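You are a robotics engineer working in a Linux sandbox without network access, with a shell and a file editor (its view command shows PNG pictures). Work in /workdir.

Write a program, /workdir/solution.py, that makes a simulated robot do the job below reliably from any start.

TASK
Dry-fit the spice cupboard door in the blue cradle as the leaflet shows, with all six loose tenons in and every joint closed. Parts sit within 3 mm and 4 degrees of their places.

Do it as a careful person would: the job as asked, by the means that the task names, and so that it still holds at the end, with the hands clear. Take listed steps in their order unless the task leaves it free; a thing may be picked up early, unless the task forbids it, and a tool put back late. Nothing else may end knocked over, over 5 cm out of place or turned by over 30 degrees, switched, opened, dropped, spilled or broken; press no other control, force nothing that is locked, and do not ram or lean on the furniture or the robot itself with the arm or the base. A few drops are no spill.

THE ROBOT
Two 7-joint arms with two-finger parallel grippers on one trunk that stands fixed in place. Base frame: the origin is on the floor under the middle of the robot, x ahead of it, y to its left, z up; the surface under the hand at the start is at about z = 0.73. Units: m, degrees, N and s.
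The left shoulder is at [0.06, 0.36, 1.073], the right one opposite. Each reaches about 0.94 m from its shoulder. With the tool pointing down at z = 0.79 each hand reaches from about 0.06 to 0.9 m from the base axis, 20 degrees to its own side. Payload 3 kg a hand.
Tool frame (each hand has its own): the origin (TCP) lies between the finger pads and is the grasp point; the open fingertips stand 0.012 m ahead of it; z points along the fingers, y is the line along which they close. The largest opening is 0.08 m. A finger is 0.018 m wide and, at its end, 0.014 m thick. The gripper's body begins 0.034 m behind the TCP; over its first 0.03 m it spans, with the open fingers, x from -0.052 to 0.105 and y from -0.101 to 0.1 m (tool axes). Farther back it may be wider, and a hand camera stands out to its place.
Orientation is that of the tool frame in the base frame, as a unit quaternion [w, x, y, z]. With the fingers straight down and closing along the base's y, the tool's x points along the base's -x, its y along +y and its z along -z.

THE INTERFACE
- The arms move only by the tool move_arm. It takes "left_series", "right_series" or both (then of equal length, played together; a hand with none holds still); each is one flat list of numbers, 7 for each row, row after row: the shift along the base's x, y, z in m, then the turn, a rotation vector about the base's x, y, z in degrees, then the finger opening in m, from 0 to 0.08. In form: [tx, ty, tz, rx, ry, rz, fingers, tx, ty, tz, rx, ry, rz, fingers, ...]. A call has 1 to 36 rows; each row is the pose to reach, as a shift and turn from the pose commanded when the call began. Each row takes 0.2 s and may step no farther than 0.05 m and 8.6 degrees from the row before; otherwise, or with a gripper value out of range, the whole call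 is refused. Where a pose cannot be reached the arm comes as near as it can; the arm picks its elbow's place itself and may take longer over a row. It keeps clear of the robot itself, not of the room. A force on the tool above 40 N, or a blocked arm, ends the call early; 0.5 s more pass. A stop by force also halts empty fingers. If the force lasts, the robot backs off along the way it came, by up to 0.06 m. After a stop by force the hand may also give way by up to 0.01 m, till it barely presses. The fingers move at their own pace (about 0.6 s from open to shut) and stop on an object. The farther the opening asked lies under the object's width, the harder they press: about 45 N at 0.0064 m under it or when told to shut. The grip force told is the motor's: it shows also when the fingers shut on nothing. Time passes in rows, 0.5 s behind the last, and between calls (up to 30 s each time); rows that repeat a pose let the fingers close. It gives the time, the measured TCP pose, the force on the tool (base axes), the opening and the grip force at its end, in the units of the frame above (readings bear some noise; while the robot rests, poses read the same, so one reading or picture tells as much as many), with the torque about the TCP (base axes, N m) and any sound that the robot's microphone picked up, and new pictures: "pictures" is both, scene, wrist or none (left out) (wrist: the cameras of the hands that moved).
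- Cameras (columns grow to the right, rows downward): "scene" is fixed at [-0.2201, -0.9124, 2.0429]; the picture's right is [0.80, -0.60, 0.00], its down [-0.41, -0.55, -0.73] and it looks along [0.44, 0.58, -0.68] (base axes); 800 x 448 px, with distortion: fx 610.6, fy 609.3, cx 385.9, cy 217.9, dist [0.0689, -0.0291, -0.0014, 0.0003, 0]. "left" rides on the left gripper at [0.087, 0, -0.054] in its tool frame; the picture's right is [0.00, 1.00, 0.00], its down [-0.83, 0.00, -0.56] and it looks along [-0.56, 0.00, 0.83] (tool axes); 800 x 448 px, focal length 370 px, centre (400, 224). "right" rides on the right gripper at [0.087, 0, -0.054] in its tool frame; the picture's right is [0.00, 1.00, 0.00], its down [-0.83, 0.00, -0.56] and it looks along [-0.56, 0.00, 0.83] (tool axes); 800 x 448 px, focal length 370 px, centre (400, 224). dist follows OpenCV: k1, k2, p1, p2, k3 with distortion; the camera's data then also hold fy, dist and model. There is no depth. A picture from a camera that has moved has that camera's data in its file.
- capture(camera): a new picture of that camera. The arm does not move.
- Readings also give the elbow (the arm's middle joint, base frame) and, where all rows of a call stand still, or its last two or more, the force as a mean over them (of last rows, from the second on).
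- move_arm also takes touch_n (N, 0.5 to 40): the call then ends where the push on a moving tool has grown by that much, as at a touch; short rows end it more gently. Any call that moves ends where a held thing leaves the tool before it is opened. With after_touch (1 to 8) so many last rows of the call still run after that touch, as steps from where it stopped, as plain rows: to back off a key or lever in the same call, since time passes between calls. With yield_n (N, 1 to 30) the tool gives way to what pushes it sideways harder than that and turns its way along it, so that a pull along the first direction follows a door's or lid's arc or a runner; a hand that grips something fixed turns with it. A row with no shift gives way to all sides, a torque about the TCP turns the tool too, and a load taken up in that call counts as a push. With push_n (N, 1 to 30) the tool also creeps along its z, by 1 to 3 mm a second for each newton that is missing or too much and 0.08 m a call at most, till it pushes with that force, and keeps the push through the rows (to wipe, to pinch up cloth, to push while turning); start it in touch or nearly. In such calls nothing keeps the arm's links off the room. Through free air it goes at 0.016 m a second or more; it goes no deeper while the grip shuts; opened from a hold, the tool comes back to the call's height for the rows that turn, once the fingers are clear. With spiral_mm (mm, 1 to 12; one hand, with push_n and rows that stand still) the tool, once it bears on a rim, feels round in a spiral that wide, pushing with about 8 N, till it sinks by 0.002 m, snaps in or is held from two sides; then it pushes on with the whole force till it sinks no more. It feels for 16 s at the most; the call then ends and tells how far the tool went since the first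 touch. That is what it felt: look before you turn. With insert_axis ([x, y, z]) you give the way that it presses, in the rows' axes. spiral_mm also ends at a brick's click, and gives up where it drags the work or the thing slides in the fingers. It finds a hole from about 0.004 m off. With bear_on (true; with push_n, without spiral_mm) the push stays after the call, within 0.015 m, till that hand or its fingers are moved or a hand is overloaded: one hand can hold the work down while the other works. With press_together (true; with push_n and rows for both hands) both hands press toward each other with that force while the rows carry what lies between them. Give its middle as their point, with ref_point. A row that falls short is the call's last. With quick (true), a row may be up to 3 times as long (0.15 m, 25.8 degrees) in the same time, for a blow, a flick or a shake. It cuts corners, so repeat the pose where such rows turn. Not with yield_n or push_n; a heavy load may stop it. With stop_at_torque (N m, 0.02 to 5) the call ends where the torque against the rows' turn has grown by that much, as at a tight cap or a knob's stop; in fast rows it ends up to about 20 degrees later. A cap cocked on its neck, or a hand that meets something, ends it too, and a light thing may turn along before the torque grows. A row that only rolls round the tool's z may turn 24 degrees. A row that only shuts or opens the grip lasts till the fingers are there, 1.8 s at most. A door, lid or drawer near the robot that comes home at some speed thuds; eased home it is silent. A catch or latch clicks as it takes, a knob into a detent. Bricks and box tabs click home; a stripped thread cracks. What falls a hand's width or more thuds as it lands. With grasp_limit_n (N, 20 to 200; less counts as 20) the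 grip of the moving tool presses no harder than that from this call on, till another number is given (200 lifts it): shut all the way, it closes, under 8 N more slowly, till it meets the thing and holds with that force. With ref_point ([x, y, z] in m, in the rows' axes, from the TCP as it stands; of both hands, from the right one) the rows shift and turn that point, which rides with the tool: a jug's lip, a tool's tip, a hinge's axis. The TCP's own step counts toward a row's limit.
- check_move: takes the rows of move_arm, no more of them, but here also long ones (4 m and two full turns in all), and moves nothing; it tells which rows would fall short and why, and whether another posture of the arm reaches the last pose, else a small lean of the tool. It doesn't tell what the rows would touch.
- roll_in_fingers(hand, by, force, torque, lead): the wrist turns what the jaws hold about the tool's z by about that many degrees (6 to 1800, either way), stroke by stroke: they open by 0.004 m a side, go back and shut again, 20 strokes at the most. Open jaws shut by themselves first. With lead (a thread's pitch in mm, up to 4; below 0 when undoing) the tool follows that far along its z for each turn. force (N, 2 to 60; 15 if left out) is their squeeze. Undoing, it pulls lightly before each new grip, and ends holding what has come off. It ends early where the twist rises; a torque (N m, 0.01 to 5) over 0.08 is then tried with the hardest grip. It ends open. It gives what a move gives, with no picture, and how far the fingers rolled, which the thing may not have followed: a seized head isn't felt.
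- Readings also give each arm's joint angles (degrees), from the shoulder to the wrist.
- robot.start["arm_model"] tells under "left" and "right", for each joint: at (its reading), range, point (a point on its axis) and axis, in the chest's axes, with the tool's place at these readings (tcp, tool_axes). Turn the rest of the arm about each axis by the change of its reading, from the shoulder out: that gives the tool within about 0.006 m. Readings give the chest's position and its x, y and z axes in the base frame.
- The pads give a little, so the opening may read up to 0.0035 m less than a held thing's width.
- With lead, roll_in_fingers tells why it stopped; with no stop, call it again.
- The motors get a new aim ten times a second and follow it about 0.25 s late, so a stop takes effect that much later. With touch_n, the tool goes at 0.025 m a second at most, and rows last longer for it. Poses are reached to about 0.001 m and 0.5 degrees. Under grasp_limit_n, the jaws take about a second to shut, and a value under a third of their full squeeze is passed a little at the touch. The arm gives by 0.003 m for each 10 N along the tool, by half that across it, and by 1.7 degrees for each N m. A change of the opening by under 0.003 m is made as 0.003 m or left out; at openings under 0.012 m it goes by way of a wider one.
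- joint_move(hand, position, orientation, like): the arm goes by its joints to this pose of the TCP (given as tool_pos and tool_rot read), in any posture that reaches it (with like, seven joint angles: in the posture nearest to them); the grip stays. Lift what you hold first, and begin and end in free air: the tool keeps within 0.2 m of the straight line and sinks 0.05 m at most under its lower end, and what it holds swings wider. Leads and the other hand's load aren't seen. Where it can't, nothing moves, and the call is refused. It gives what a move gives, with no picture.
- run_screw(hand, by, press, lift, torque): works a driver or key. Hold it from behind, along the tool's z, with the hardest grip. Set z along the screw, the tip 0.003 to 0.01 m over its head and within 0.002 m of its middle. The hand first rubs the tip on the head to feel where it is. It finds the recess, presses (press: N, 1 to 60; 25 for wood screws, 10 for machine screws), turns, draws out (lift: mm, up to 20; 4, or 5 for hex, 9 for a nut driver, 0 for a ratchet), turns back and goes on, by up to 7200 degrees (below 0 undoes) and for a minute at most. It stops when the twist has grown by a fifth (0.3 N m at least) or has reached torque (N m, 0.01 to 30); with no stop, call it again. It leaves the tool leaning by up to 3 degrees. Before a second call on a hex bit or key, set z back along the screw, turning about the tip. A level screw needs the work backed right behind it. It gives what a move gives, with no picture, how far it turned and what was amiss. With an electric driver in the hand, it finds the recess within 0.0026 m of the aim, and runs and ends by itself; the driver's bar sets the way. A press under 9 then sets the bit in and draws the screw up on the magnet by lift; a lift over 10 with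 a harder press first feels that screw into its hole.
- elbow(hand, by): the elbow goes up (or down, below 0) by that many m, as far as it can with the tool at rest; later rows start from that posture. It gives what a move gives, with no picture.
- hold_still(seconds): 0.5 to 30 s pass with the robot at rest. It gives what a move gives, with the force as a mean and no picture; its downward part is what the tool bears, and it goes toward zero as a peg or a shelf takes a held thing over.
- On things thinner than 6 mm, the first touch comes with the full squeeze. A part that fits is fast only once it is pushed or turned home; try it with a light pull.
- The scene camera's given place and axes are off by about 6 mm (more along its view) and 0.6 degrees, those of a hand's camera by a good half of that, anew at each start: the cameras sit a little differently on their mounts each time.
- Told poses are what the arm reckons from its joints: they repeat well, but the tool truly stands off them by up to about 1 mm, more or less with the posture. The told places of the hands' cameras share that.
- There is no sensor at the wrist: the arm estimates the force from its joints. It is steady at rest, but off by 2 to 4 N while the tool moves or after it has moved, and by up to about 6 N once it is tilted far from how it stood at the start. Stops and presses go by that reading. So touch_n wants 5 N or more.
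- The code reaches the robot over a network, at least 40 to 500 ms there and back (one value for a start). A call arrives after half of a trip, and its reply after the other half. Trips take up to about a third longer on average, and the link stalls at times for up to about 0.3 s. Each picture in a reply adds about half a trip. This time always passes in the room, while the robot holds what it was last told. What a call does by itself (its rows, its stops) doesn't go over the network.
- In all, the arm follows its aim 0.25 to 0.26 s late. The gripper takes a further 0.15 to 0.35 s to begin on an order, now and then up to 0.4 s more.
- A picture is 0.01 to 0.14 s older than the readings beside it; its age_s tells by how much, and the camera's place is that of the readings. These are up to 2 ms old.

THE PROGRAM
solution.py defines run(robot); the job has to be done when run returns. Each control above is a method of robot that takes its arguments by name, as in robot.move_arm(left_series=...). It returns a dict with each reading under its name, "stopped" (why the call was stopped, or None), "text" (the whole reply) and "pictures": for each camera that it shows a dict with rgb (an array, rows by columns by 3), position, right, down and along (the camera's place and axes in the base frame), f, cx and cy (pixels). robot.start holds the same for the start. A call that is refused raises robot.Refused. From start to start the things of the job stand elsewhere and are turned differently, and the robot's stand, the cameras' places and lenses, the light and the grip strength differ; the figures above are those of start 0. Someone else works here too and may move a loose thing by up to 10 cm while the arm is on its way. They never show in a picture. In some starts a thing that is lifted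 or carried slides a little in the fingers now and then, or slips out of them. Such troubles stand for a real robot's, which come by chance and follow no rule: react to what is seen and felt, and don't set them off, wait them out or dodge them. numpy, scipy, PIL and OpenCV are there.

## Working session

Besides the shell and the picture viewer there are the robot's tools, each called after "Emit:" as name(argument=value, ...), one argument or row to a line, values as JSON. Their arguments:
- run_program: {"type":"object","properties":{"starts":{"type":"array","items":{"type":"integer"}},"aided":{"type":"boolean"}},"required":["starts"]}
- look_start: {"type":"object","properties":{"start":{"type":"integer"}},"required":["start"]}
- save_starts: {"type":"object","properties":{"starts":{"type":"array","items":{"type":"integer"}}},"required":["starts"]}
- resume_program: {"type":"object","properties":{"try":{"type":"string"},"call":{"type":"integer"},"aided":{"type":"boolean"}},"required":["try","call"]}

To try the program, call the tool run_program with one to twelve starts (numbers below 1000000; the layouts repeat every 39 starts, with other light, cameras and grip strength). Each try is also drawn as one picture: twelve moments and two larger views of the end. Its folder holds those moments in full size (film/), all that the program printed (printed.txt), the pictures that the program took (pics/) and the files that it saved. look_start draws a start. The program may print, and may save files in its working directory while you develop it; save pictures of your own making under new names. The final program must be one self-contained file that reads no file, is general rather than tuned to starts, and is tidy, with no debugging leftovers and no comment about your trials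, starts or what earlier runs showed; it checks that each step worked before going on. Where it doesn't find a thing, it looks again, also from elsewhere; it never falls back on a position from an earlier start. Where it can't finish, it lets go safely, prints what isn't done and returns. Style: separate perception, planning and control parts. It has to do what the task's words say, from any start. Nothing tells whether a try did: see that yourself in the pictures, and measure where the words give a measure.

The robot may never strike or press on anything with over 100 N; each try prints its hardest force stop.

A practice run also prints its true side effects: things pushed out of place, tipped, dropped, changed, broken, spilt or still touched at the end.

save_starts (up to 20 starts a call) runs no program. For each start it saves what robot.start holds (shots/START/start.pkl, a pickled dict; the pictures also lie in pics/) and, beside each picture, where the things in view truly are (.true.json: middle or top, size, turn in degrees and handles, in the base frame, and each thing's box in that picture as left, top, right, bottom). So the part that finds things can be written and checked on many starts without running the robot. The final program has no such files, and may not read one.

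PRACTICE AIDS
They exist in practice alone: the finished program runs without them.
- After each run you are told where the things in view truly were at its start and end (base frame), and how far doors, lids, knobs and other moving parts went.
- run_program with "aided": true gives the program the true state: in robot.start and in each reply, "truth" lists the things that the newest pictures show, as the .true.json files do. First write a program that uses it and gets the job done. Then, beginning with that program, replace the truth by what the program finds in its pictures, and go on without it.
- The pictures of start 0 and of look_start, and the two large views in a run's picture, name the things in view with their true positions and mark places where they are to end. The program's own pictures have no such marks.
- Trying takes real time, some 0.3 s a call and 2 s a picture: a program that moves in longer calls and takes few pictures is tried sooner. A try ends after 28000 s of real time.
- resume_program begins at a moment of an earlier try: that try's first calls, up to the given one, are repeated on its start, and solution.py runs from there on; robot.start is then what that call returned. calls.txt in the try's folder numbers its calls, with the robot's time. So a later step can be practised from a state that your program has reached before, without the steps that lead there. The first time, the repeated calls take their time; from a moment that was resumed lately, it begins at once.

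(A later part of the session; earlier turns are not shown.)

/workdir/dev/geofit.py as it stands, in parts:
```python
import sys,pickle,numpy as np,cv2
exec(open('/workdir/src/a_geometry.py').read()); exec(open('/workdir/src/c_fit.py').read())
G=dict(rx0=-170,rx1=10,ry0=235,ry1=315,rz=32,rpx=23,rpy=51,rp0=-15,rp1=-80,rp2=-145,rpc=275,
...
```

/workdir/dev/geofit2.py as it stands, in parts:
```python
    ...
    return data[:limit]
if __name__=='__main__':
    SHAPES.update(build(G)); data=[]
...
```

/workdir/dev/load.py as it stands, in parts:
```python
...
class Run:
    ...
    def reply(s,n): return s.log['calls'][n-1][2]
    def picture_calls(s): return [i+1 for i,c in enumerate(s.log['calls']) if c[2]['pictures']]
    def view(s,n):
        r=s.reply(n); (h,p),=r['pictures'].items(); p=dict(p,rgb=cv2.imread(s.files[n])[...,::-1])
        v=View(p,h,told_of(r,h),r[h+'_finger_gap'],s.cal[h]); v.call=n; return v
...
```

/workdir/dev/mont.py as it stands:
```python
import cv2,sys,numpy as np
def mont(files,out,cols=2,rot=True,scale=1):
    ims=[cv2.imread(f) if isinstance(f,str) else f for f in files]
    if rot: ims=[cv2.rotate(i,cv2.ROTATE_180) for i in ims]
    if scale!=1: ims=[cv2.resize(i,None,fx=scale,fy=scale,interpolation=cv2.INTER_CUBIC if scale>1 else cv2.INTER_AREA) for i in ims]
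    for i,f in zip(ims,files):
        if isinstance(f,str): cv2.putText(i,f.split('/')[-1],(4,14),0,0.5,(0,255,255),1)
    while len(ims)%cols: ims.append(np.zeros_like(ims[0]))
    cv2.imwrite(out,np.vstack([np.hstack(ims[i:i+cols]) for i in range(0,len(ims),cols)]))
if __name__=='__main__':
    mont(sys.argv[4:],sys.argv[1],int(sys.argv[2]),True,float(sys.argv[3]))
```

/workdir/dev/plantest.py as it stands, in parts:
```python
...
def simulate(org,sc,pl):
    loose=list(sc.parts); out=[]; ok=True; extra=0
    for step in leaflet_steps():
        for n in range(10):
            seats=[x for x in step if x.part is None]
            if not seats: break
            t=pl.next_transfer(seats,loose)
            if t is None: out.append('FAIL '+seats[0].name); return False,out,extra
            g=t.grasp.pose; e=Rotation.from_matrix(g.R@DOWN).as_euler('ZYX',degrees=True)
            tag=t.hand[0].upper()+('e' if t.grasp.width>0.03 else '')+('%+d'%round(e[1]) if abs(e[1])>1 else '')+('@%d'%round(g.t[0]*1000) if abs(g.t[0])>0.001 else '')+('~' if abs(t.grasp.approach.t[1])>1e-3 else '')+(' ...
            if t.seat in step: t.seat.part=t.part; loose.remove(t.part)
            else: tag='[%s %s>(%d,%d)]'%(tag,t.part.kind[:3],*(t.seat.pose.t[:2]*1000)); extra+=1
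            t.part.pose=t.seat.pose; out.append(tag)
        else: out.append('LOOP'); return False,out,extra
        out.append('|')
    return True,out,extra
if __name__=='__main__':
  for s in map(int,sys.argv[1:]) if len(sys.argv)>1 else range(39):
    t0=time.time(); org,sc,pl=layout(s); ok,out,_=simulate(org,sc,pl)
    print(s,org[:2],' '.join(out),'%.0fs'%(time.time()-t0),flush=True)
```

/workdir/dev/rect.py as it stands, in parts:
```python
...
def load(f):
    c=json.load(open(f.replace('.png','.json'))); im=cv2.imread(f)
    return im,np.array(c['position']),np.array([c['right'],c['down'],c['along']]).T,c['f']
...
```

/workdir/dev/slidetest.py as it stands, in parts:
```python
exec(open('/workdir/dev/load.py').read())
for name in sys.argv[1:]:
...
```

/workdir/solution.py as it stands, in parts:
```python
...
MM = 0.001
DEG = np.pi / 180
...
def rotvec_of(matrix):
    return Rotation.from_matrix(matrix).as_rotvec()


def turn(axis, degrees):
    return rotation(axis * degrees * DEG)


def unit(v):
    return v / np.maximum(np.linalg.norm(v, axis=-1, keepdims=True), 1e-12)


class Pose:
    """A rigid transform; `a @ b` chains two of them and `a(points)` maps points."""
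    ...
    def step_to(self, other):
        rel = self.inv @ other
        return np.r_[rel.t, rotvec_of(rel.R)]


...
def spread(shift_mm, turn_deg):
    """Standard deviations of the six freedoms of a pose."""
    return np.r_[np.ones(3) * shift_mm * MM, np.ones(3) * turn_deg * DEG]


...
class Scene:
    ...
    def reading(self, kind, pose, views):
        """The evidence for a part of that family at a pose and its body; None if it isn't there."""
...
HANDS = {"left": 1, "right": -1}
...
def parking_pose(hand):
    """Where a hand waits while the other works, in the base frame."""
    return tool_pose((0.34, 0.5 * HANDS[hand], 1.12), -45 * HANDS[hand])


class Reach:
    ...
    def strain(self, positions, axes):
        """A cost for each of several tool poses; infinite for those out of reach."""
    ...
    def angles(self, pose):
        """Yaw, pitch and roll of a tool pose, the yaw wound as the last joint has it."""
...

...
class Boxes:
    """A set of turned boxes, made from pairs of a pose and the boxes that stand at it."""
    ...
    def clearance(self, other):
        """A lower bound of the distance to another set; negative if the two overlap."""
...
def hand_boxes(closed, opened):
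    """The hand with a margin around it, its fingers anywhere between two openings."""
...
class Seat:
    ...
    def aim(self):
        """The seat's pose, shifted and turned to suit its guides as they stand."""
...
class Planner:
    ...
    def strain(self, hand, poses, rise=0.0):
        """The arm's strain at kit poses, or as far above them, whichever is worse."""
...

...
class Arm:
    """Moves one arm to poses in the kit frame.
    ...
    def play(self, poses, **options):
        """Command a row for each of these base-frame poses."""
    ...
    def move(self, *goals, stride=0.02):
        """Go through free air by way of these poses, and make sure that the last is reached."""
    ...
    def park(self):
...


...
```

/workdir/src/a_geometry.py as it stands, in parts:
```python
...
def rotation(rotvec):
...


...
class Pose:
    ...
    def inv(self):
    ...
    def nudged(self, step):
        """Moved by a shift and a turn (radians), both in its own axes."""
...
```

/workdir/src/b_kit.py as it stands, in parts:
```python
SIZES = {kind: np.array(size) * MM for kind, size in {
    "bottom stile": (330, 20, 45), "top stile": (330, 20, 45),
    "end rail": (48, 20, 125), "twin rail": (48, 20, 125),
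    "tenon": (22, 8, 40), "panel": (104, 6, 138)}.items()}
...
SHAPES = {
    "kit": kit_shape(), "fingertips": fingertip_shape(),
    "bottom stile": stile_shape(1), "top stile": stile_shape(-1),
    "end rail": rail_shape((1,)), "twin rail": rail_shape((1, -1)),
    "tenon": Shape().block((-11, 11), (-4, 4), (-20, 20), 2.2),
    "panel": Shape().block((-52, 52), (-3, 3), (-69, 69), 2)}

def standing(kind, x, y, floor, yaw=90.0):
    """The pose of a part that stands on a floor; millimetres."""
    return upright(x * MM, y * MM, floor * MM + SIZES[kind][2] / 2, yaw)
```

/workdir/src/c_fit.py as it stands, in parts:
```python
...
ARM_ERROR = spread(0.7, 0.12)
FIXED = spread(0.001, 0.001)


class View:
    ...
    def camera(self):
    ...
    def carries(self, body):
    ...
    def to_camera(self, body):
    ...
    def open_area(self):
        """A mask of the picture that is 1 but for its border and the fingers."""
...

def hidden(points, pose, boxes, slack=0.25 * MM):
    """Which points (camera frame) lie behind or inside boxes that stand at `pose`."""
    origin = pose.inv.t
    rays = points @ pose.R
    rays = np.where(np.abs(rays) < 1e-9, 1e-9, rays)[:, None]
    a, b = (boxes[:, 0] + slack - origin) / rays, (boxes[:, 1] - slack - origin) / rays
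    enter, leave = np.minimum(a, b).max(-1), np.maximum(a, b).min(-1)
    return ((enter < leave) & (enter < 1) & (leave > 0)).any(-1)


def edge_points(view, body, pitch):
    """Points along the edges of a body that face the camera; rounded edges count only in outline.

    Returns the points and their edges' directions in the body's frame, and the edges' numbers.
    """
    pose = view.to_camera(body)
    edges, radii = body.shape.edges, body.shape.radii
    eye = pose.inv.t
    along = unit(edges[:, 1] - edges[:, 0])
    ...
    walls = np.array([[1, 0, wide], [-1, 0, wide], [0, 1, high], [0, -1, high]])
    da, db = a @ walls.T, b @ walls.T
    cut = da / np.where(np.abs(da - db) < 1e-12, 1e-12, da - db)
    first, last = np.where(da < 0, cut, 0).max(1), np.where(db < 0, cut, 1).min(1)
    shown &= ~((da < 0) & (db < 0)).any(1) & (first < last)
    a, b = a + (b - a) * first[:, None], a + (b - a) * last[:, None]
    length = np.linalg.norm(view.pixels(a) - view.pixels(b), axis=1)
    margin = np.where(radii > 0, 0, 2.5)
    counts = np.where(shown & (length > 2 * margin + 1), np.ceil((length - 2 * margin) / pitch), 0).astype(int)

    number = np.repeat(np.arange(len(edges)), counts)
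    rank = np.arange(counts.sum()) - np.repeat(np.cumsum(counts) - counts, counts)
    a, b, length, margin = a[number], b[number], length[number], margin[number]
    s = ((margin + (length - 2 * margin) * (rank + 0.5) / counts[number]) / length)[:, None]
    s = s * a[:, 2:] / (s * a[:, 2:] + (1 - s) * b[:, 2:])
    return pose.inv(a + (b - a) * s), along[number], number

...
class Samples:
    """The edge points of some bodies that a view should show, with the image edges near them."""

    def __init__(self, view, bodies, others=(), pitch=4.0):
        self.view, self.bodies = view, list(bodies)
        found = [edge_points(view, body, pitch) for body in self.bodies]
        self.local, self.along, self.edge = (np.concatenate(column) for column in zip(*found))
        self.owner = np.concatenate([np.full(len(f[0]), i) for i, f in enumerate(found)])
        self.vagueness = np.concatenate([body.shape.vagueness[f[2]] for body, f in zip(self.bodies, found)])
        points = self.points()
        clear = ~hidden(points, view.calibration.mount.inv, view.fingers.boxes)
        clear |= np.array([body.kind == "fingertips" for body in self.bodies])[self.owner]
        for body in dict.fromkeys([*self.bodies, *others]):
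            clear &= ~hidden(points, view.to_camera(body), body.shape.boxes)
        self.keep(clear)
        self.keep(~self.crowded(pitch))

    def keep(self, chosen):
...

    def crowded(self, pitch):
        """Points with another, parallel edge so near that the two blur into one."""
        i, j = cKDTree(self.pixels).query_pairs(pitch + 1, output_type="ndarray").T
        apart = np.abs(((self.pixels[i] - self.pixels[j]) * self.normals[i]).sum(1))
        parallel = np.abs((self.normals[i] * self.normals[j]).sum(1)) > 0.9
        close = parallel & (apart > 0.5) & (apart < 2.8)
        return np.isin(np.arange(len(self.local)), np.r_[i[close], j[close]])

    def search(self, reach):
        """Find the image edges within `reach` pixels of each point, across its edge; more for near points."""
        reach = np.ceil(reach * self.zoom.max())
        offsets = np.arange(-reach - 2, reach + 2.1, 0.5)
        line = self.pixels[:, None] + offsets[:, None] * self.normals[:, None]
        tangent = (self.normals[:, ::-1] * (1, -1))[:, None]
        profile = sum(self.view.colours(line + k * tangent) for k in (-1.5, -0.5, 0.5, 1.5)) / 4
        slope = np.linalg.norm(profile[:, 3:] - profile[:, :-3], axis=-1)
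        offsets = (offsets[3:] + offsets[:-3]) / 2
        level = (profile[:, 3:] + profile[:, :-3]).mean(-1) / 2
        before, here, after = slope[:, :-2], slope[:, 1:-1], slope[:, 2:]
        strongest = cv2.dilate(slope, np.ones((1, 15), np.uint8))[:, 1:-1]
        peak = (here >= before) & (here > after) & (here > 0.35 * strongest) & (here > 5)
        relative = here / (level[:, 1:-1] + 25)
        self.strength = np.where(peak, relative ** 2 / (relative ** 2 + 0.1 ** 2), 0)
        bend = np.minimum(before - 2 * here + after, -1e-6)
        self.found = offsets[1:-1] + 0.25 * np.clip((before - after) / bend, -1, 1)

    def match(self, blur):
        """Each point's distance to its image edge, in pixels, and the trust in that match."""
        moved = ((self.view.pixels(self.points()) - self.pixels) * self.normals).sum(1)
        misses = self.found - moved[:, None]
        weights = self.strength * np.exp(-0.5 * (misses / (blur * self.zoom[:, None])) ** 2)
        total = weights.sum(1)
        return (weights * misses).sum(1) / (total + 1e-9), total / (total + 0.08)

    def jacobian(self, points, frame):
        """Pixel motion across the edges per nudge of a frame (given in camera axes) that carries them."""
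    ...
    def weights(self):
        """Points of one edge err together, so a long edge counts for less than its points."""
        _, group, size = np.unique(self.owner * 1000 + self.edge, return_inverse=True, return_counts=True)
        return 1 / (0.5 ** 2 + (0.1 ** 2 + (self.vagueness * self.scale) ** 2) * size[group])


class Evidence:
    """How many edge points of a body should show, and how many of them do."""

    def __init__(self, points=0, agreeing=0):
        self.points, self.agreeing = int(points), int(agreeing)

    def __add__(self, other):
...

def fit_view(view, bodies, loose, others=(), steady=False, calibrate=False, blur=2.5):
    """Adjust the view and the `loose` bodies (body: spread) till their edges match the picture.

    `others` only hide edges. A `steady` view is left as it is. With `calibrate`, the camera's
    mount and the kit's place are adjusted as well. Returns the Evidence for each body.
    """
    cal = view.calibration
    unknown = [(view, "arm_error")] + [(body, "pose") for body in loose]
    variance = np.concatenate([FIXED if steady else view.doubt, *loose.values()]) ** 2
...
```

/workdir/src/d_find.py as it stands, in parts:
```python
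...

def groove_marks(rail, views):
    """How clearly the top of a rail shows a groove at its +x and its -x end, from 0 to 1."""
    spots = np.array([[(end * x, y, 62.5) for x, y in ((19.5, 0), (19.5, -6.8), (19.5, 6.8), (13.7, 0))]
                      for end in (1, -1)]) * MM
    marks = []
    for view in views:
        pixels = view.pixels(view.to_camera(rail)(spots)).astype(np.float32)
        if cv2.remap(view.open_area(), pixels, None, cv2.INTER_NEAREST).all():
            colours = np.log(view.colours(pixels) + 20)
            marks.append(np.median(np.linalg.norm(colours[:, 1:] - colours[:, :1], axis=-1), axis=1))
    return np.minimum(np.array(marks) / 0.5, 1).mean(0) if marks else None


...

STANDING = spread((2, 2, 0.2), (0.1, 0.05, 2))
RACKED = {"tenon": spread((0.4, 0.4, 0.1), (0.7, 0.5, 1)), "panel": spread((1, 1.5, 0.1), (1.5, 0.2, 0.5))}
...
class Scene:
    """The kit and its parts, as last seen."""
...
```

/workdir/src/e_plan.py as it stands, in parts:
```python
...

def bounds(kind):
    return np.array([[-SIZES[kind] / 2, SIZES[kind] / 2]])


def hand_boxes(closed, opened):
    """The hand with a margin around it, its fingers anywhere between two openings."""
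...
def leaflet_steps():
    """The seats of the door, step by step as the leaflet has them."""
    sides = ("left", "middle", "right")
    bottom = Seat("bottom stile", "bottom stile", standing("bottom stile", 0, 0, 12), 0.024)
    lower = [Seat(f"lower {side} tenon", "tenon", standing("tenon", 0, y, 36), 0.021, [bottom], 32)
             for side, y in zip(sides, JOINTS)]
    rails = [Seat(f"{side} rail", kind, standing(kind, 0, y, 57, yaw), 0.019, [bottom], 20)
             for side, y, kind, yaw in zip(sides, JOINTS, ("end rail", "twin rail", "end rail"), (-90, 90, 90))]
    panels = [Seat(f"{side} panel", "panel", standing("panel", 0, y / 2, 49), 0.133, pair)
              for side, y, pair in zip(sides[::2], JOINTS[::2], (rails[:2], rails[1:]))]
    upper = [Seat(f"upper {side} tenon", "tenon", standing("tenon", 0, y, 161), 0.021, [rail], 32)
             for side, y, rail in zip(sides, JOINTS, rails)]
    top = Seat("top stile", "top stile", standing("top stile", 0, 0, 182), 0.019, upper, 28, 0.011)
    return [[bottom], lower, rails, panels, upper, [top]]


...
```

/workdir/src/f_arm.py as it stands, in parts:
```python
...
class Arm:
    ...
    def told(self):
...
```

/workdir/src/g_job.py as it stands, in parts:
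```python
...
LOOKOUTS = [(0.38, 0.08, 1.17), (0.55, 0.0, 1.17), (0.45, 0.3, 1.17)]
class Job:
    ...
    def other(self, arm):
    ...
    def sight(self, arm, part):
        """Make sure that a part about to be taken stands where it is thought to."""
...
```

View /workdir/v/a.png

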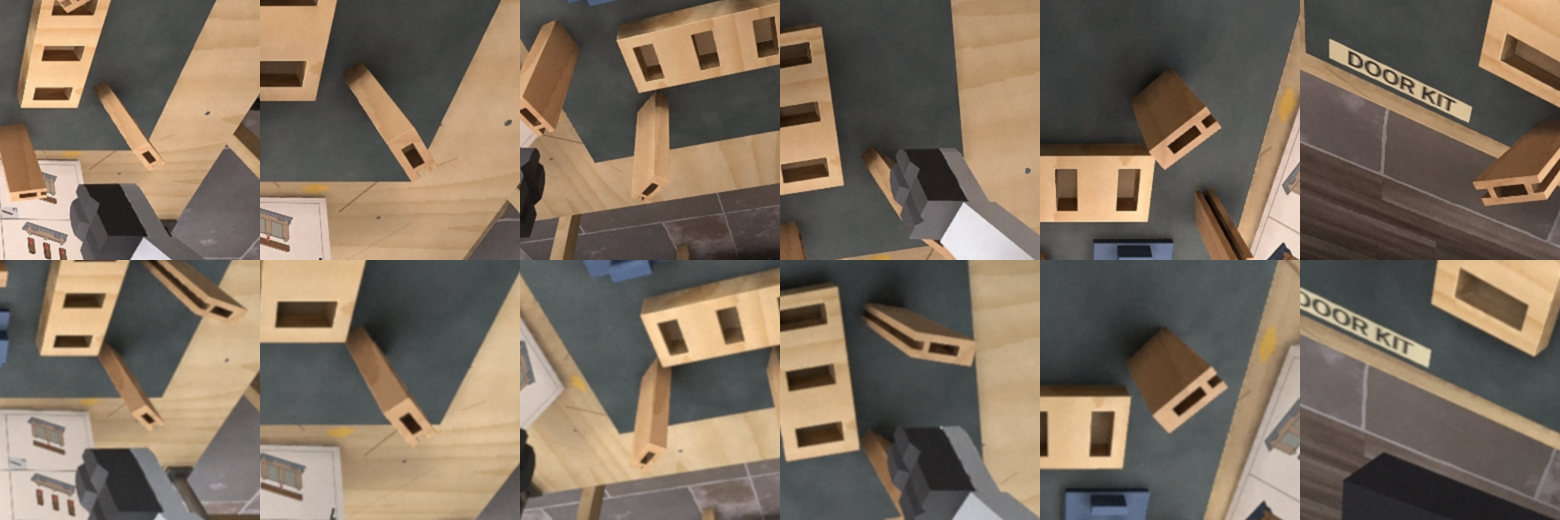

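```bash
cd /workdir && grep -h -A1 "push 14.5" runs/01[34]*/log.txt | grep "push 2.0" | awk '{print $5}' | sort -n | tr '\n' ' ' ; echo; cat > dev/exp_hand.py <<'EOF'

np.set_printoptions(precision=1, suppress=True, linewidth=200)
def frame_of(z, y, t):
    z, y = unit(np.array(z, float)), unit(np.array(y, float)); return Pose(np.array(t) * MM, np.array([np.cross(y, z), y, z]).T)
def run(robot):
    arms = {h: Arm(robot, h) for h in HANDS}
    for a in arms.values(): a.frame = Pose(); a.calibration.kit = Pose((0, 0, 0.739))
    for a in arms.values(): a.park(); a.frame = Pose()
    def tilt(a): return (0, -np.cos(a * DEG), np.sin(a * DEG))
    configs = [("tenon flat", frame_of(tilt(20), (1, 0, 0), (0, 6, -13)), 0.022, frame_of((0, 0, -1), (0, 1, 0), (0, 0, 15.7)), 0.022),
               ("tenon edge", frame_of((-np.cos(20 * DEG), 0, np.sin(20 * DEG)), (0, -1, 0), (2, 0, -13)), 0.008, frame_of((0, 0, -1), (0, -1, 0), (0, 0, 15.7)), 0.022),
               ("stile", frame_of((0, -1, 0), (0, 0, -1), (-55, 3, 0)), 0.045, frame_of((0, 0, -1), (0, -1, 0), (25, 0, 8.5)), 0.04)]
    for name, gA, oA, gB, oB in configs:
        print("##", name, "camera dirs", gA.R[:, 0], gB.R[:, 0], "clearance", Boxes((gA, hand_boxes(oA, oA)[:6])).clearance(Boxes((gB, hand_boxes(oB, oB)[:6]))) * 1000)
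        down, across = unit(gA.R[:, 2] + gB.R[:, 2]), unit(gB.R[:, 2] - gA.R[:, 2])
        local = np.array([np.cross(across, -down), across, -down])
        best = []
        for A, B, base in (("left", "right", 0), ("right", "left", 180)):
            for psi in (0, -25, 25):
                for x in (0.42, 0.5):
                    P = Pose((x, 0, 1.08), turn(Z, base + psi) @ local)
                    c = sum(arms[h].reach.strain((P @ g).t[None], (P @ g).R[None])[0] for h, g in ((A, gA), (B, gB)))
                    best.append((c + abs(psi) / 50, A, B, psi, x, P))
        best.sort(key=lambda b: b[0]); print([(round(b[0], 1), b[1], b[3], b[4]) for b in best[:5]])
        _, A, B, _, _, P = best[0]; A, B = arms[A], arms[B]
        A.opening, B.opening = oA, oB
        try:
            A.move(P @ gA, stride=0.045); B.move(P @ gB @ Pose((0, 0, -0.12)), stride=0.045)
            print(A.reach.angles(A.told), B.reach.angles(B.told))
            rows = B.rows([P @ gB], 0.02)
            series = [float(v) for p in rows for v in (*(p.t - B.aim.t), *rotvec_of(p.R @ B.aim.R.T) / DEG, B.opening)]
            r = robot.check_move(**{B.hand + "_series": series}); print({k: v for k, v in r.items() if k != "pictures"})
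            for d in (0.06, 0.04, 0.02, 0.01, 0):
                B.play(B.rows([P @ gB @ Pose((0, 0, -d))], 0.015))
                print(d, B.aim.step_to(B.told) / spread(1, 1), B.force, B.reading["text"].split("chest axes")[-1].split("\n", 1)[1:])
            B.play([B.aim], pictures="both")
            print(A.hand, B.reading[A.hand + "_joint angles"], B.reading[B.hand + "_joint angles"], B.reading[A.hand + "_contact_force"])
        except Mishap as m: print("MISHAP", m, B.reading["text"][-400:])
        B.aim = B.told; B.play(B.rows([B.told @ Pose((0, 0, -0.12))], 0.03))
        for a in (B, A):
            a.frame = Pose(); a.move(parking_pose(a.hand), stride=0.045)
EOF
cat src/*.py dev/exp_hand.py > solution.py
```

```text
5.0 5.2 5.2 5.3 5.4 5.4 5.4 5.4 5.5 5.5 5.5 5.5 5.6 5.6 5.6 5.7 5.8 5.8 5.9 5.9 5.9 5.9 5.9 5.9 5.9 6.0 6.1 6.1 6.1 6.1 6.2 6.2 6.2 6.3 6.4 6.4 6.4 6.5 6.5 6.6 6.6 6.7 6.8 6.8 7.1 7.7 8.3 8.4 9.7 9.8 10.2 10.3 10.7 10.9 10.9 11.0 11.1 11.1 11.2 11.4 11.5 11.5 11.6 11.6 11.7 11.7 11.8 11.9 12.2 12.2 16.9 
```

Emit:
run_program(
  starts=[0],
  aided=true,
)

```text
start 0: the program ran to its end; ended at 93 s after 42 calls; force stops 0; side effects: none; picture: runs/015_start0/film.png
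truly, at the start (base frame, m): grooved stile middle [0.495, 0.06, 0.765], turned -90.0 degrees; grooved stile middle [0.565, 0.06, 0.765], turned -90.0 degrees; end rail middle [0.439, 0.0, 0.801], turned -150.0 degrees; twin groove rail middle [0.513, 0.421, 0.801], turned -59.0 degrees; end rail middle [0.793, 0.17, 0.801], turned 50.0 degrees; painted door panel middle [0.672, -0.23, 0.812], turned -90.0 degrees; painted door panel middle [0.732, -0.23, 0.812], turned -90.0 degrees; loose tenon middle [0.505, -0.185, 0.763], turned -90.0 degrees; loose tenon middle [0.505, -0.232, 0.763], turned -90.0 degrees; loose tenon middle [0.505, -0.279, 0.763], turned -90.0 degrees; loose tenon middle [0.56, -0.185, 0.763], turned -90.0 degrees; loose tenon middle [0.56, -0.232, 0.763], turned -90.0 degrees; loose tenon middle [0.56, -0.279, 0.763], turned -90.0 degrees; door cradle middle [0.685, 0.06, 0.757], turned -90.0 degrees; door kit board middle [0.625, 0.06, 0.75], turned -90.0 degrees; door leaflet middle [0.959, 0.19, 0.863], turned -88.0 degrees
truly, at the end (base frame, m): grooved stile middle [0.495, 0.06, 0.765], turned -90.0 degrees; grooved stile middle [0.565, 0.06, 0.765], turned -90.0 degrees; end rail middle [0.439, 0.0, 0.801], turned -150.0 degrees; twin groove rail middle [0.513, 0.421, 0.801], turned -59.0 degrees; end rail middle [0.793, 0.17, 0.801], turned 50.0 degrees; painted door panel middle [0.672, -0.23, 0.812], turned -90.0 degrees; painted door panel middle [0.732, -0.23, 0.812], turned -90.0 degrees; loose tenon middle [0.505, -0.185, 0.763], turned -90.0 degrees; loose tenon middle [0.505, -0.232, 0.763], turned -90.0 degrees; loose tenon middle [0.505, -0.279, 0.763], turned -90.0 degrees; loose tenon middle [0.56, -0.185, 0.763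], turned -90.0 degrees; loose tenon middle [0.56, -0.232, 0.763], turned -90.0 degrees; loose tenon middle [0.56, -0.279, 0.763], turned -90.0 degrees
 -45. ]
{'stopped': None, 'text': 'every row is in reach', 'every row is in reach': '', 'truth': [{'name': 'grooved stile', 'centre': [0.495, 0.06, 0.765], 'size': [0.33, 0.02, 0.045], 'yaw': -90.0, 'tilt': 0, 'foot_top_z': [0.743, 0.788]}, {'name': 'grooved stile', 'centre': [0.565, 0.06, 0.765], 'size': [0.33, 0.02, 0.045], 'yaw': -90.0, 'tilt': 180, 'foot_top_z': [0.743, 0.788]}, {'name': 'end rail', 'centre': [0.439, 0.0, 0.801], 'size': [0.048, 0.02, 0.125], 'yaw': -150.0, 'tilt': 0, 'foot_top_z': [0.739, 0.864]}, {'name': 'end rail', 'centre': [0.793, 0.17, 0.801], 'size': [0.048, 0.02, 0.125], 'yaw': 50.0, 'tilt': 0, 'foot_top_z': [0.739, 0.864]}, {'name': 'painted door panel', 'centre': [0.672, -0.23, 0.812], 'size': [0.104, 0.006, 0.138], 'yaw': -90.0, 'tilt': 2, 'foot_top_z': [0.743, 0.881]}, {'name': 'painted door panel', 'centre': [0.732, -0.23, 0.812], 'size': [0.104, 0.006, 0.138], 'yaw': -90.0, 'tilt': 2, 'foot_top_z': [0.743, 0.881]}, {'name': 'loose tenon', 'centre': [0.505, -0.185, 0.763], 'size': [0.022, 0.008, 0.04], 'yaw': -90.0, 'tilt': 0, 'foot_top_z': [0.743, 0.783]}, {'name': 'loose tenon', 'centre': [0.505, -0.232, 0.763], 'size': [0.022, 0.008, 0.04], 'yaw': -90.0, 'tilt': 0, 'foot_top_z': [0.743, 0.783]}, {'name': 'loose tenon', 'centre': [0.505, -0.279, 0.763], 'size': [0.022, 0.008, 0.04], 'yaw': -90.0, 'tilt': 0, 'foot_top_z': [0.743, 0.783]}, {'name': 'loose tenon', 'centre': [0.56, -0.185, 0.763], 'size': [0.022, 0.008, 0.04], 'yaw': -90.0, 'tilt': 0, 'foot_top_z': [0.743, 0.783]}, {'name': 'loose tenon', 'centre': [0.56, -0.232, 0.763], 'size': [0.022, 0.008, 0.04], 'yaw': -90.0, 'tilt':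 0, 'foot_top_z': [0.743, 0.783]}, {'name': 'loose tenon', 'centre': [0.56, -0.279, 0.763], 'size': [0.022, 0.008, 0.04], 'yaw': -90.0, 'tilt': 0, 'foot_top_z': [0.743, 0.783]}, {'name': 'door kit board', 'centre': [0.625, 0.06, 0.75], 'size': [0.92, 0.38, 0.041], 'yaw': -90.0, 'tilt': 0, 'foot_top_z': [0.73, 0.771]}, {'name': 'door cradle', 'centre': [0.685, 0.06, 0.757], 'size': [0.37, 0.1, 0.036], 'yaw': -90.0, 'tilt': 0, 'foot_top_z': [0.739, 0.775]}]}
0.06 [ 0.2 -0.   0.1 -0.   0.1 -0.1] [ 1.1 -1.   2.6] []
0.04 [ 0.2 -0.  -0.1 -0.   0.1 -0.1] [ 1.7 -0.3  1.6] []
0.02 [-0.4 -0.2  0.  -0.   0.1 -0.1] [0.6 0.2 3.4] []
0.01 [-0.2 -0.1  0.3 -0.   0.1 -0.1] [ 1.6 -1.4  3.8] []
0 [-0.3  0.1  0.2 -0.   0.1 -0.1] [ 0.3 -0.1  3.2] []
left [24.2, -6.0, 3.1, 129.3, 51.1, 65.6, -23.7] [108.7, -24.2, -72.2, 140.9, 6.7, 7.8, -131.5] [0.4, 0.4, 2.1]
```

```bash
cd /workdir && cut -c1-200 runs/015_start0/printed.txt | sed -E "s/'truth.*//"; ls runs/015_start0/pics/*.png; python3 - <<'EOF'
import cv2,glob,numpy as np
F=sorted(glob.glob('/workdir/runs/015_start0/pics/*_scene.png'))[-3:]
cv2.imwrite('/workdir/v/a.png',np.hstack([cv2.imread(f)[:340,80:600] for f in F]))
EOF
```

```text
## tenon flat camera dirs [ 0.  -0.3 -0.9] [-1.  0.  0.] clearance 17.393389489151936
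[(np.float64(0.0), 'left', 0, 0.42), (np.float64(0.0), 'left', 0, 0.5), (np.float64(inf), 'left', -25, 0.42), (np.float64(inf), 'left', -25, 0.5), (np.float64(inf), 'left', 25, 0.42)]
[-90.6 -55.    0.4] [ 0.2  0.3 54.9]
{'stopped': None, 'text': 'every row is in reach', 'every row is in reach': '', 
0.06 [-0.1 -0.4 -0.7  0.1  0.3  0. ] [0.8 0.  3.9] []
0.04 [ 0.  -0.5 -1.   0.1  0.3  0. ] [ 1.3 -1.6  2.3] []
0.02 [0.3 0.  0.  0.1 0.3 0. ] [-1.7 -1.   1.8] []
0.01 [ 0.3 -0.2 -0.3  0.1  0.3  0. ] [ 0.7 -0.6  3.4] []
0 [ 0.2 -0.1 -0.1  0.1  0.3  0. ] [ 2.5 -2.4  4.1] []
left [78.5, -22.4, -39.8, 146.6, 65.3, 30.5, -106.5] [30.3, -17.7, 4.2, 144.8, 76.2, 45.4, -19.8] [1.2, 0.0, 1.0]
## tenon edge camera dirs [-0.3 -0.  -0.9] [1. 0. 0.] clearance 35.39338948915195
[(np.float64(0.4), 'left', 0, 0.42), (np.float64(0.4), 'right', 0, 0.42), (np.float64(0.4), 'left', 0, 0.5), (np.float64(0.4), 'right', 0, 0.5), (np.float64(inf), 'left', -25, 0.42)]
[-90.2 -55.    0.2] [-90.1  54.8   0.1]
{'stopped': None, 'text': 'every row is in reach', 'every row is in reach': '', 
0.06 [-0.5  0.5  0.7 -0.  -0.3  0. ] [ 0.5 -0.7  2. ] []
0.04 [-0.3  0.   0.2 -0.1 -0.2  0. ] [ 0.7 -1.3  4.3] []
0.02 [ 0.2  0.2  0.2 -0.1 -0.2 -0. ] [ 1.  -2.   3.1] []
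0.01 [-0.1  0.7  0.3 -0.  -0.3  0. ] [-0.3 -0.4  4.7] []
0 [ 0.1  0.4  0.3 -0.  -0.3  0. ] [-0.4 -1.1  3.1] []
left [81.3, -22.6, -42.1, 146.7, 65.5, 29.3, -106.8] [4.8, -19.8, 27.6, 144.3, 81.4, 52.3, 68.6] [2.0, 0.7, 3.5]
## stile camera dirs [-1. -0. -0.] [1. 0. 0.] clearance 1.0000000000000009
[(np.float64(1.1), 'left', -25, 0.5), (np.float64(1.2), 'left', 0, 0.42), (np.float64(1.2), 'right', -25, 0.5), (np.float64(1.2), 'right', 0, 0.5), (np.float64(1.2), 'left', 0, 0.5)]
[-25.   -0.  -44.8] [154.9   0.1 -45. ]
{'stopped': None, 'text': 'every row is in reach', 'every row is in reach': '', 
0.06 [ 0.2 -0.   0.1 -0.   0.1 -0.1] [ 1.1 -1.   2.6] []
0.04 [ 0.2 -0.  -0.1 -0.   0.1 -0.1] [ 1.7 -0.3  1.6] []
0.02 [-0.4 -0.2  0.  -0.   0.1 -0.1] [0.6 0.2 3.4] []
0.01 [-0.2 -0.1  0.3 -0.   0.1 -0.1] [ 1.6 -1.4  3.8] []
0 [-0.3  0.1  0.2 -0.   0.1 -0.1] [ 0.3 -0.1  3.2] []
left [24.2, -6.0, 3.1, 129.3, 51.1, 65.6, -23.7] [108.7, -24.2, -72.2, 140.9, 6.7, 7.8, -131.5] [0.4, 0.4, 2.1]
runs/015_start0/pics/000_left.png
runs/015_start0/pics/000_right.png
runs/015_start0/pics/000_scene.png
runs/015_start0/pics/014_right.png
runs/015_start0/pics/014_scene.png
runs/015_start0/pics/031_right.png
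runs/015_start0/pics/031_scene.png
runs/015_start0/pics/049_right.png
runs/015_start0/pics/049_scene.png
```

View /workdir/v/a.png

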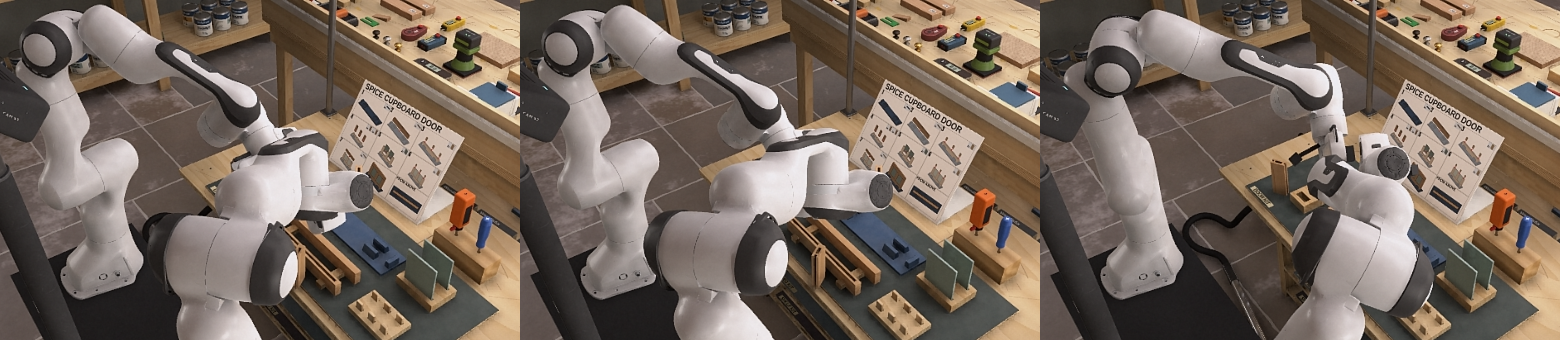

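```bash
cd /workdir && cp -r src /workdir/dev/src_v1 && python3 - <<'EOF'
p='src/b_kit.py'; s=open(p).read()
s=s.replace('''def standing(kind,''','''HALF_TURNS = [Pose(R=np.diag(signs)) for signs in ((1, 1, 1), (-1, -1, 1), (1, -1, -1), (-1, 1, -1))]
SYMMETRIES = {kind: HALF_TURNS[:2] if "stile" in kind else HALF_TURNS[::2] if kind == "end rail" else HALF_TURNS
              for kind in SIZES}
"""The half turns that leave a part looking as it did."""


def bounds(kind):
    return np.array([[-SIZES[kind] / 2, SIZES[kind] / 2]])


def standing(kind,''').replace('''2)}


HALF_TURNS''','''2)}
HALF_TURNS''')
open(p,'w').write(s)
p='src/e_plan.py'; s=open(p).read()
s=s.replace('''def bounds(kind):
    return np.array([[-SIZES[kind] / 2, SIZES[kind] / 2]])


''','')
open(p,'w').write(s)

p='src/c_fit.py'; s=open(p).read()
old=s[s.index("def hidden("):s.index("def edge_points(")]
new='''def free_share(points, pose, boxes, slack=0.25 * MM):
    """What share of the way from the camera to each point (camera frame) is free of boxes that stand at `pose`."""
    origin = pose.inv.t
    rays = points @ pose.R
    rays = np.where(np.abs(rays) < 1e-9, 1e-9, rays)[:, None]
    a, b = (boxes[:, 0] + slack - origin) / rays, (boxes[:, 1] - slack - origin) / rays
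    enter, leave = np.minimum(a, b).max(-1), np.maximum(a, b).min(-1)
    return np.where((enter < leave) & (leave > 0), enter, 1).min(-1, initial=1)


'''
s=s.replace(old,new)
s=s.replace("clear = ~hidden(points, view.calibration.mount.inv, view.fingers.boxes)","clear = free_share(points, view.calibration.mount.inv, view.fingers.boxes) == 1")
s=s.replace("clear &= ~hidden(points, view.to_camera(body), body.shape.boxes)","clear &= free_share(points, view.to_camera(body), body.shape.boxes) == 1")
s=s.replace('''        self.keep(clear)
        self.keep(~self.crowded(pitch))
''','''        self.keep(clear)
''')
s=s.replace('''    def __init__(self, view, bodies, others=(), pitch=4.0):
        self.view, self.bodies = view, list(bodies)
        found = [edge_points(view, body, pitch) for body in self.bodies]''','''    def __init__(self, view, bodies, others=()):
        self.view, self.bodies = view, list(bodies)
        found = [edge_points(view, body) for body in self.bodies]''')
s=s.replace("def edge_points(view, body, pitch):","def edge_points(view, body):").replace("(length - 2 * margin) / pitch)","(length - 2 * margin) / PITCH)")
s=s.replace("def crowded(self, pitch):","def crowded(self):").replace("query_pairs(pitch + 1,","query_pairs(PITCH + 1,")
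s=s.replace('''FIXED = spread(0.001, 0.001)
''','''PITCH = 4
"""Pixels from one point to the next along a body's edges."""
''')
s=s.replace('''across its edge; more for near points."""
        reach =''','''across its edge; more for near points.

        Tells whether there are points enough for that.
        """
        self.keep(~self.crowded())
        if len(self.local) < 4:
            return False
        reach =''')
s=s.replace('''-1, 1)

    def match(''','''-1, 1)
        return True

    def match(''')
s=s.replace('''        return 1 / (0.5 ** 2 + (0.1 ** 2 + (self.vagueness * self.scale) ** 2) * size[group])
''','''        return 1 / (0.5 ** 2 + (0.1 ** 2 + (self.vagueness * self.scale) ** 2) * size[group])

    def evidence(self):
        """The Evidence for each body as it stands now."""
        misses, trust = self.match(0.8)
        agree = (trust > 0.5) & (np.abs(misses) < self.zoom)
        return {body: Evidence((self.owner == i).sum(), agree[self.owner == i].sum())
                for i, body in enumerate(self.bodies)}
''')
old=s[s.index("def fit_view("):]
new='''def narrowing(blur):
    """Two rounds of ever smaller distances, in pixels, within which edges are matched."""
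    return np.geomspace(blur, 1.2, 7), np.geomspace(1.2, 0.6, 5)


def fit_view(view, bodies, loose=(), others=(), calibrate=False, blur=2.5):
    """Adjust the view and those of the bodies that are `loose` till their edges match the picture.

    `others` only hide edges. With `calibrate`, the camera's mount and the kit's place are
    adjusted as well. Returns the Evidence for each body.
    """
    cal = view.calibration
    unknown = [(view, "arm_error")] + [(body, "pose") for body in loose]
    information = np.diag(np.concatenate([view.doubt, *(body.doubt for body in loose)]) ** -2)
    if calibrate:
        unknown += [(cal, "mount"), (cal, "kit")]
        information = np.pad(information, (0, 12))
        information[-12:, -12:] = np.linalg.inv(cal.covariance)
    priors = [getattr(*slot) for slot in unknown]

    for schedule in narrowing(blur):
        samples = Samples(view, bodies, others)
        if not samples.search(2.5 * schedule[0]):
            return {body: Evidence() for body in bodies}
        standing = np.array([not view.carries(body) for body in bodies])[samples.owner, None]
        for width in schedule:
            points = samples.points()
            columns = [-samples.jacobian(points, cal.mount.inv) * standing]
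            columns += [samples.jacobian(points, view.to_camera(body)) * (samples.owner == bodies.index(body))[:, None]
                        for body in loose]
            if calibrate:
                columns += [-samples.jacobian(points, Pose()), samples.jacobian(points, view.camera.inv) * standing]
            J = np.hstack(columns)
            misses, trust = samples.match(width)
            weighted = J.T * trust * samples.weights()
            drift = np.concatenate([prior.step_to(getattr(*slot)) for prior, slot in zip(priors, unknown)])
            covariance = np.linalg.inv(weighted @ J + information)
            step = covariance @ (weighted @ misses - information @ drift)
            for slot, part in zip(unknown, step.reshape(-1, 6)):
                setattr(*slot, getattr(*slot).nudged(part))
    if calibrate:
        cal.covariance = covariance[-12:, -12:]
    view.doubt, *doubts = np.sqrt(np.diag(covariance)).reshape(-1, 6)
    for body, doubt in zip(loose, doubts):
        body.doubt = np.maximum(doubt, 0.25 * body.play)
    return samples.evidence()


def fit_part(part, views, others=(), blur=2.5):
    """Adjust one part, within its play, to several views at once; returns the Evidence for it."""
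    prior, information = part.pose, np.diag(part.play ** -2)
    for schedule in narrowing(blur):
        sets = [Samples(view, [part], others) for view in views]
        sets = [samples for samples in sets if samples.search(2.5 * schedule[0])]
        for width in schedule:
            stiffness, pull = information, -information @ prior.step_to(part.pose)
            for samples in sets:
                J = samples.jacobian(samples.points(), samples.view.to_camera(part))
                misses, trust = samples.match(width)
                weighted = J.T * trust * samples.weights()
                stiffness, pull = stiffness + weighted @ J, pull + weighted @ misses
            part.pose = part.pose.nudged(np.linalg.solve(stiffness, pull))
    return sum((samples.evidence()[part] for samples in sets), Evidence())
'''
s=s.replace(old,new)
open(p,'w').write(s)

p='src/d_find.py'; s=open(p).read()
head=s[:s.index("def groove_marks(")]
open(p,'w').write(head+'''class EdgeMap:
    """The edges in a view that the known bodies don't account for, laid out for quick lookup."""

    DIRECTIONS = 8

    def __init__(self, view, known):
        self.view, self.camera = view, view.camera
        slopes = np.array(np.gradient(cv2.GaussianBlur(np.log(view.image + 20), (0, 0), 0.8), axis=(1, 0)))
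        slopes = np.take_along_axis(slopes, (slopes ** 2).sum(0).argmax(-1)[None, ..., None], -1)[..., 0]
        found = cv2.Canny(*(slopes * 5000).astype(np.int16), 60, 130, L2gradient=True) * view.open_area()
        rows, columns = np.nonzero(found)
        pixels, normals = np.c_[columns, rows], unit(slopes[:, rows, columns].T)

        expected = Samples(view, known)
        _, near = cKDTree(expected.pixels).query(pixels, 4, distance_upper_bound=PITCH)
        theirs = np.r_[expected.normals, [(0, 0)]][near]
        across = ((np.r_[expected.pixels, [(0, 0)]][near] - pixels[:, None]) * theirs).sum(-1)
        new = ~((np.abs((theirs * normals[:, None]).sum(-1)) > 0.8) & (np.abs(across) < 2.2)).any(1)
        self.pixels, self.normals = pixels[new], normals[new]

        self.distance, self.nearest = self.distances(self.pixels)
        angles = np.arange(self.DIRECTIONS) * np.pi / self.DIRECTIONS
        self.directed = np.array([self.distances(self.pixels[np.abs(self.normals @ normal) > 0.95])[0]
                                  for normal in zip(np.cos(angles), np.sin(angles))], np.float16)
        rays = self.rays(np.mgrid[2:view.width:4, 2:view.height:4].T)
        depth = np.min([free_share(rays.reshape(-1, 3), view.to_camera(body), body.shape.boxes) for body in known], 0)
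        self.depth = cv2.resize(cv2.dilate(np.float32(depth).reshape(rays.shape[:2]), None), found.shape[::-1])
        self.depth *= view.open_area()

    def distances(self, pixels):
        """For each pixel of the view, the distance to the nearest of these pixels and that one's number."""
        mask = np.ones((self.view.height, self.view.width), np.uint8)
        mask[pixels[:, 1], pixels[:, 0]] = 0
        distance, labels = cv2.distanceTransformWithLabels(mask, cv2.DIST_L2, 5, labelType=cv2.DIST_LABEL_PIXEL)
        return np.minimum(distance, 100), labels - 1

    def rays(self, pixels):
        """Camera-frame points at unit depth."""
        level = (pixels - self.view.centre) / self.view.focal
        return np.concatenate([level, np.ones_like(level[..., :1])], axis=-1)

    def cells(self, points):
        """Rows and columns of camera-frame points, and which of the points are in sight."""
        pixels = np.clip(self.view.pixels(points) + 0.5, 0, (self.view.width - 1, self.view.height - 1)).astype(np.int32)
        cells = pixels[..., 1], pixels[..., 0]
        return cells, (points[..., 2] > 0.03) & (points[..., 2] < self.depth[cells] + 3 * MM)

    def support(self, points):
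        """How nearly kit points fall on an edge, and the normals of the planes in which those edges lie."""
        local = self.camera.inv(points)
        cells, shown = self.cells(local)
        normals = self.normals[self.nearest[cells]]
        planes = unit(np.c_[normals, -(normals * local[:, :2]).sum(1) / local[:, 2]]) @ self.camera.R.T
        return shown * np.exp(-0.5 * (self.distance[cells] / 1.3) ** 2), planes

    def score(self, frame, places, axes, blur):
        """How well a Wireframe matches at each of many poses, allowing its edges to be `blur` off."""
        places, axes = np.float32(self.camera.inv(places)), np.float32(self.camera.R.T @ axes)
        points = places[:, None] + frame.points @ axes.swapaxes(1, 2)
        cells, shown = self.cells(points)
        eyes = -(places[:, None] @ axes)[:, 0]
        shown &= (np.c_[eyes, -eyes] > frame.halves) @ frame.faces
        planes = np.cross(points, frame.along @ axes.swapaxes(1, 2))
        direction = np.rint(np.arctan2(planes[..., 1], planes[..., 0]) * self.DIRECTIONS / np.pi).astype(int)
        reach = 1 + blur * self.view.focal / np.maximum(points[..., 2], 0.03)
        match = np.maximum(1 - self.directed[(direction % self.DIRECTIONS, *cells)] / reach, 0)
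        return (shown * (match - 0.25)) @ frame.weights


class Wireframe:
    """A few points on the edges of a part's outer box, each with its edge's direction and its two faces."""

    def __init__(self, kind):
        half, rows = SIZES[kind] / 2 - 0.3 * SHAPES[kind].radii.max(), []
        for axis, *signs in itertools.product(range(3), (-1, 1), (-1, 1)):
            along, *across = np.roll(np.eye(3), -axis, axis=0)
            faces = np.array(signs)[:, None] * across
            count = int(np.sqrt(half[axis] / (3 * MM)) + 0.5)
            rows += [((faces.sum(0) + along * s) * half, along, np.c_[faces, -faces].max(0) > 0, np.sqrt(half[axis]))
                     for s in (2 * np.arange(count) + 1) / count - 1]
        self.points, self.along, faces, weights = (np.array(column, np.float32) for column in zip(*rows))
        self.halves, self.faces, self.weights = np.r_[half, half], faces.T > 0, weights / weights.sum()


def edges_in_space(maps, region):
    """Points in a region (two corners) at which unexplained edges of several views meet, and their directions."""
    heights, found = np.arange(*region[:, 2], 2 * MM), []
    for own in maps:
        rays = own.rays(own.pixels[::4]) @ own.camera.R.T
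        points = own.camera.t + rays[:, None] * ((heights - own.camera.t[2]) / np.minimum(rays[:, 2:], -0.05))[..., None]
        points = points[((region[0] <= points) & (points <= region[1])).all(-1)]
        points = points[sum(edges.support(points)[0] for edges in maps) > 2.3]
        weights, planes = map(np.array, zip(*[edges.support(points) for edges in maps]))
        spreads, axes = np.linalg.eigh(np.einsum("vn,vni,vnj->nij", weights, planes, planes))
        found.append(np.c_[(weights.sum(0) - 25 * spreads[:, 0]) * (spreads[:, 1] > 0.05), points, axes[..., 0]])
    found = np.concatenate(found)
    found = found[np.argsort(-found[:, 0])]
    _, first = np.unique(np.rint(found[:, 1:4] / (4 * MM)), axis=0, return_index=True)
    found = found[np.sort(first)][:1500]
    return np.split(found[found[:, 0] > 2, 1:], 2, axis=1)


def likely_poses(kind, maps, region):
    """The poses, in any attitude, at which a part's box best explains new edges; with their scores, best first.

    Boxes are hung on edges found in space at random, and the best of them climb by small random steps.
    """
    points, directions = edges_in_space(maps, region)
    if len(points) == 0:
        return []
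    frame, dice = Wireframe(kind), np.random.default_rng(len(points))

    def score(places, axes, blur):
        return np.concatenate([sum(edges.score(frame, places[i:i + 2000], axes[i:i + 2000], blur) for edges in maps)
                               for i in range(0, len(places), 2000)])

    anchor, mark = dice.integers(len(points), size=30000), dice.integers(len(frame.points), size=30000)
    first = directions[anchor]
    second = unit(np.cross(first, dice.normal(size=first.shape)))
    own = np.stack([np.roll(frame.along[mark], k, axis=1) for k in range(3)], axis=1)
    axes = np.stack([first, second, np.cross(first, second)], axis=2) @ own
    places = points[anchor] - np.einsum("nij,nj->ni", axes, frame.points[mark])

    levers = np.linalg.norm(frame.halves[:3] * (1 - np.eye(3)), axis=1)
    for count, blur in ((200, 5 * MM), (70, 3.5 * MM), (24, 2 * MM)):
        best = np.argsort(-score(places, axes, blur))[:count]
        places, axes = places[best], axes[best]
        for _ in range(6):
            steps = dice.standard_t(2, (count, 24, 6)) * dice.integers(2, size=(count, 24, 6)) * blur / 2
            steps[:, 0] = 0
            turns = rotation((steps[..., 3:] / levers).reshape(-1, 3))
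            pivots = frame.points[dice.integers(len(frame.points), size=len(turns))]
            shifts = steps[..., :3].reshape(-1, 3) + pivots - np.einsum("nij,nj->ni", turns, pivots)
            places, axes = np.repeat(places, 24, axis=0), np.repeat(axes, 24, axis=0)
            places, axes = places + np.einsum("nij,nj->ni", axes, shifts), axes @ turns
            scores = score(places, axes, blur).reshape(count, 24)
            best = scores.argmax(1) + 24 * np.arange(count)
            places, axes = places[best], axes[best]
    poses = []
    for i in np.argsort(-scores.max(1)):
        pose = Pose(places[i], axes[i])
        if all(mismatch(pose, other, kind, HALF_TURNS) > 6 * MM for _, other in poses):
            poses.append((scores[i].max(), pose))
    return poses


def mismatch(pose, other, kind, symmetries):
    """How far the corners of a part lie apart between two poses, but for these symmetries."""
    corners = np.array(list(itertools.product(*bounds(kind)[0].T)))
    return min(np.linalg.norm((pose @ half_turn)(corners) - other(corners), axis=1).max() for half_turn in symmetries)
''')
open('src/d_scene.py','w').write("\n\n"+s[s.index("STANDING = spread"):])
EOF
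cat > dev/findtest.py <<'EOF'
exec(open('/workdir/dev/load.py').read())
def survey_views(R):
    first=min(R.looks); calls=[n for n in R.picture_calls() if n<first]
    views=[R.view(n) for n in calls]
    # skip the lookouts
    return [v for v in views if not np.linalg.norm(v.told.t-LOOKOUTS[0])<0.01 and not np.linalg.norm(v.told.t-LOOKOUTS[1])<0.01]
def truths(R,calls,names):
    seen={}
    for n in calls:
        for t in R.reply(n).get('truth',[]):
            if any(k in t['name'] for k in names): seen[tuple(t['centre'])]=t
    return list(seen.values())
if __name__=='__main__':
  for name in sys.argv[1:]:
    R=Run(name); sc=Scene(); views=survey_views(R)
    for v in views: fit_view(v,[sc.kit],(),sc.parts)
    t0=time.time(); maps=[EdgeMap(v,[sc.kit]+sc.parts) for v in views]; t1=time.time()
    region=np.array([(-0.38,-0.56,-0.008),(0.2,0.56,0.15)])
    P,D=edges_in_space(maps,region); t2=time.time()
    poses=likely_poses('twin rail',maps,region); t3=time.time()
    print(name,len(views),[len(m.pixels) for m in maps][:4],len(P),'%.1f %.1f %.1f'%(t1-t0,t2-t1,t3-t2))
    print([(np.round((np.array(t['centre'])-R.origin)*1000),t['yaw']) for t in truths(R,[v.call for v in views],['rail'])])
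    for s,p in poses[:5]: print('  %.2f'%s,p.t*1000,round(p.yaw),round(p.lean))
    m=maps[1]; im=np.clip(m.view.image[...,::-1],0,255).astype('u1'); im[m.pixels[:,1],m.pixels[:,0]]=(0,0,255)
    im2=np.clip(m.view.image[...,::-1],0,255).astype('u1')
    for q in m.view.pixels(m.camera.inv(P)): cv2.circle(im2,(int(q[0]+.5),int(q[1]+.5)),1,(0,255,0),-1)
    cv2.imwrite('/workdir/v/a.png',np.hstack([im,im2]))
EOF
python3 dev/findtest.py 014_start111
```

```text
014_start111 12 [25292, 28203, 30256, 22914] 1500 1.9 18.2 19.5
[(array([ 81., 230.,  62.]), 101.0), (array([-203.,  236.,   62.]), -54.0), (array([  9., 363.,  62.]), 42.0)]
  2.40 [ 81.78 230.76  62.42] -79 179
  1.95 [172.56  11.82  24.73] -171 92
  1.92 [173.29  15.79  24.32] 175 89
  1.88 [176.55  10.99   4.84] 179 89
  1.85 [164.91  14.94  15.3 ] -1 89
```

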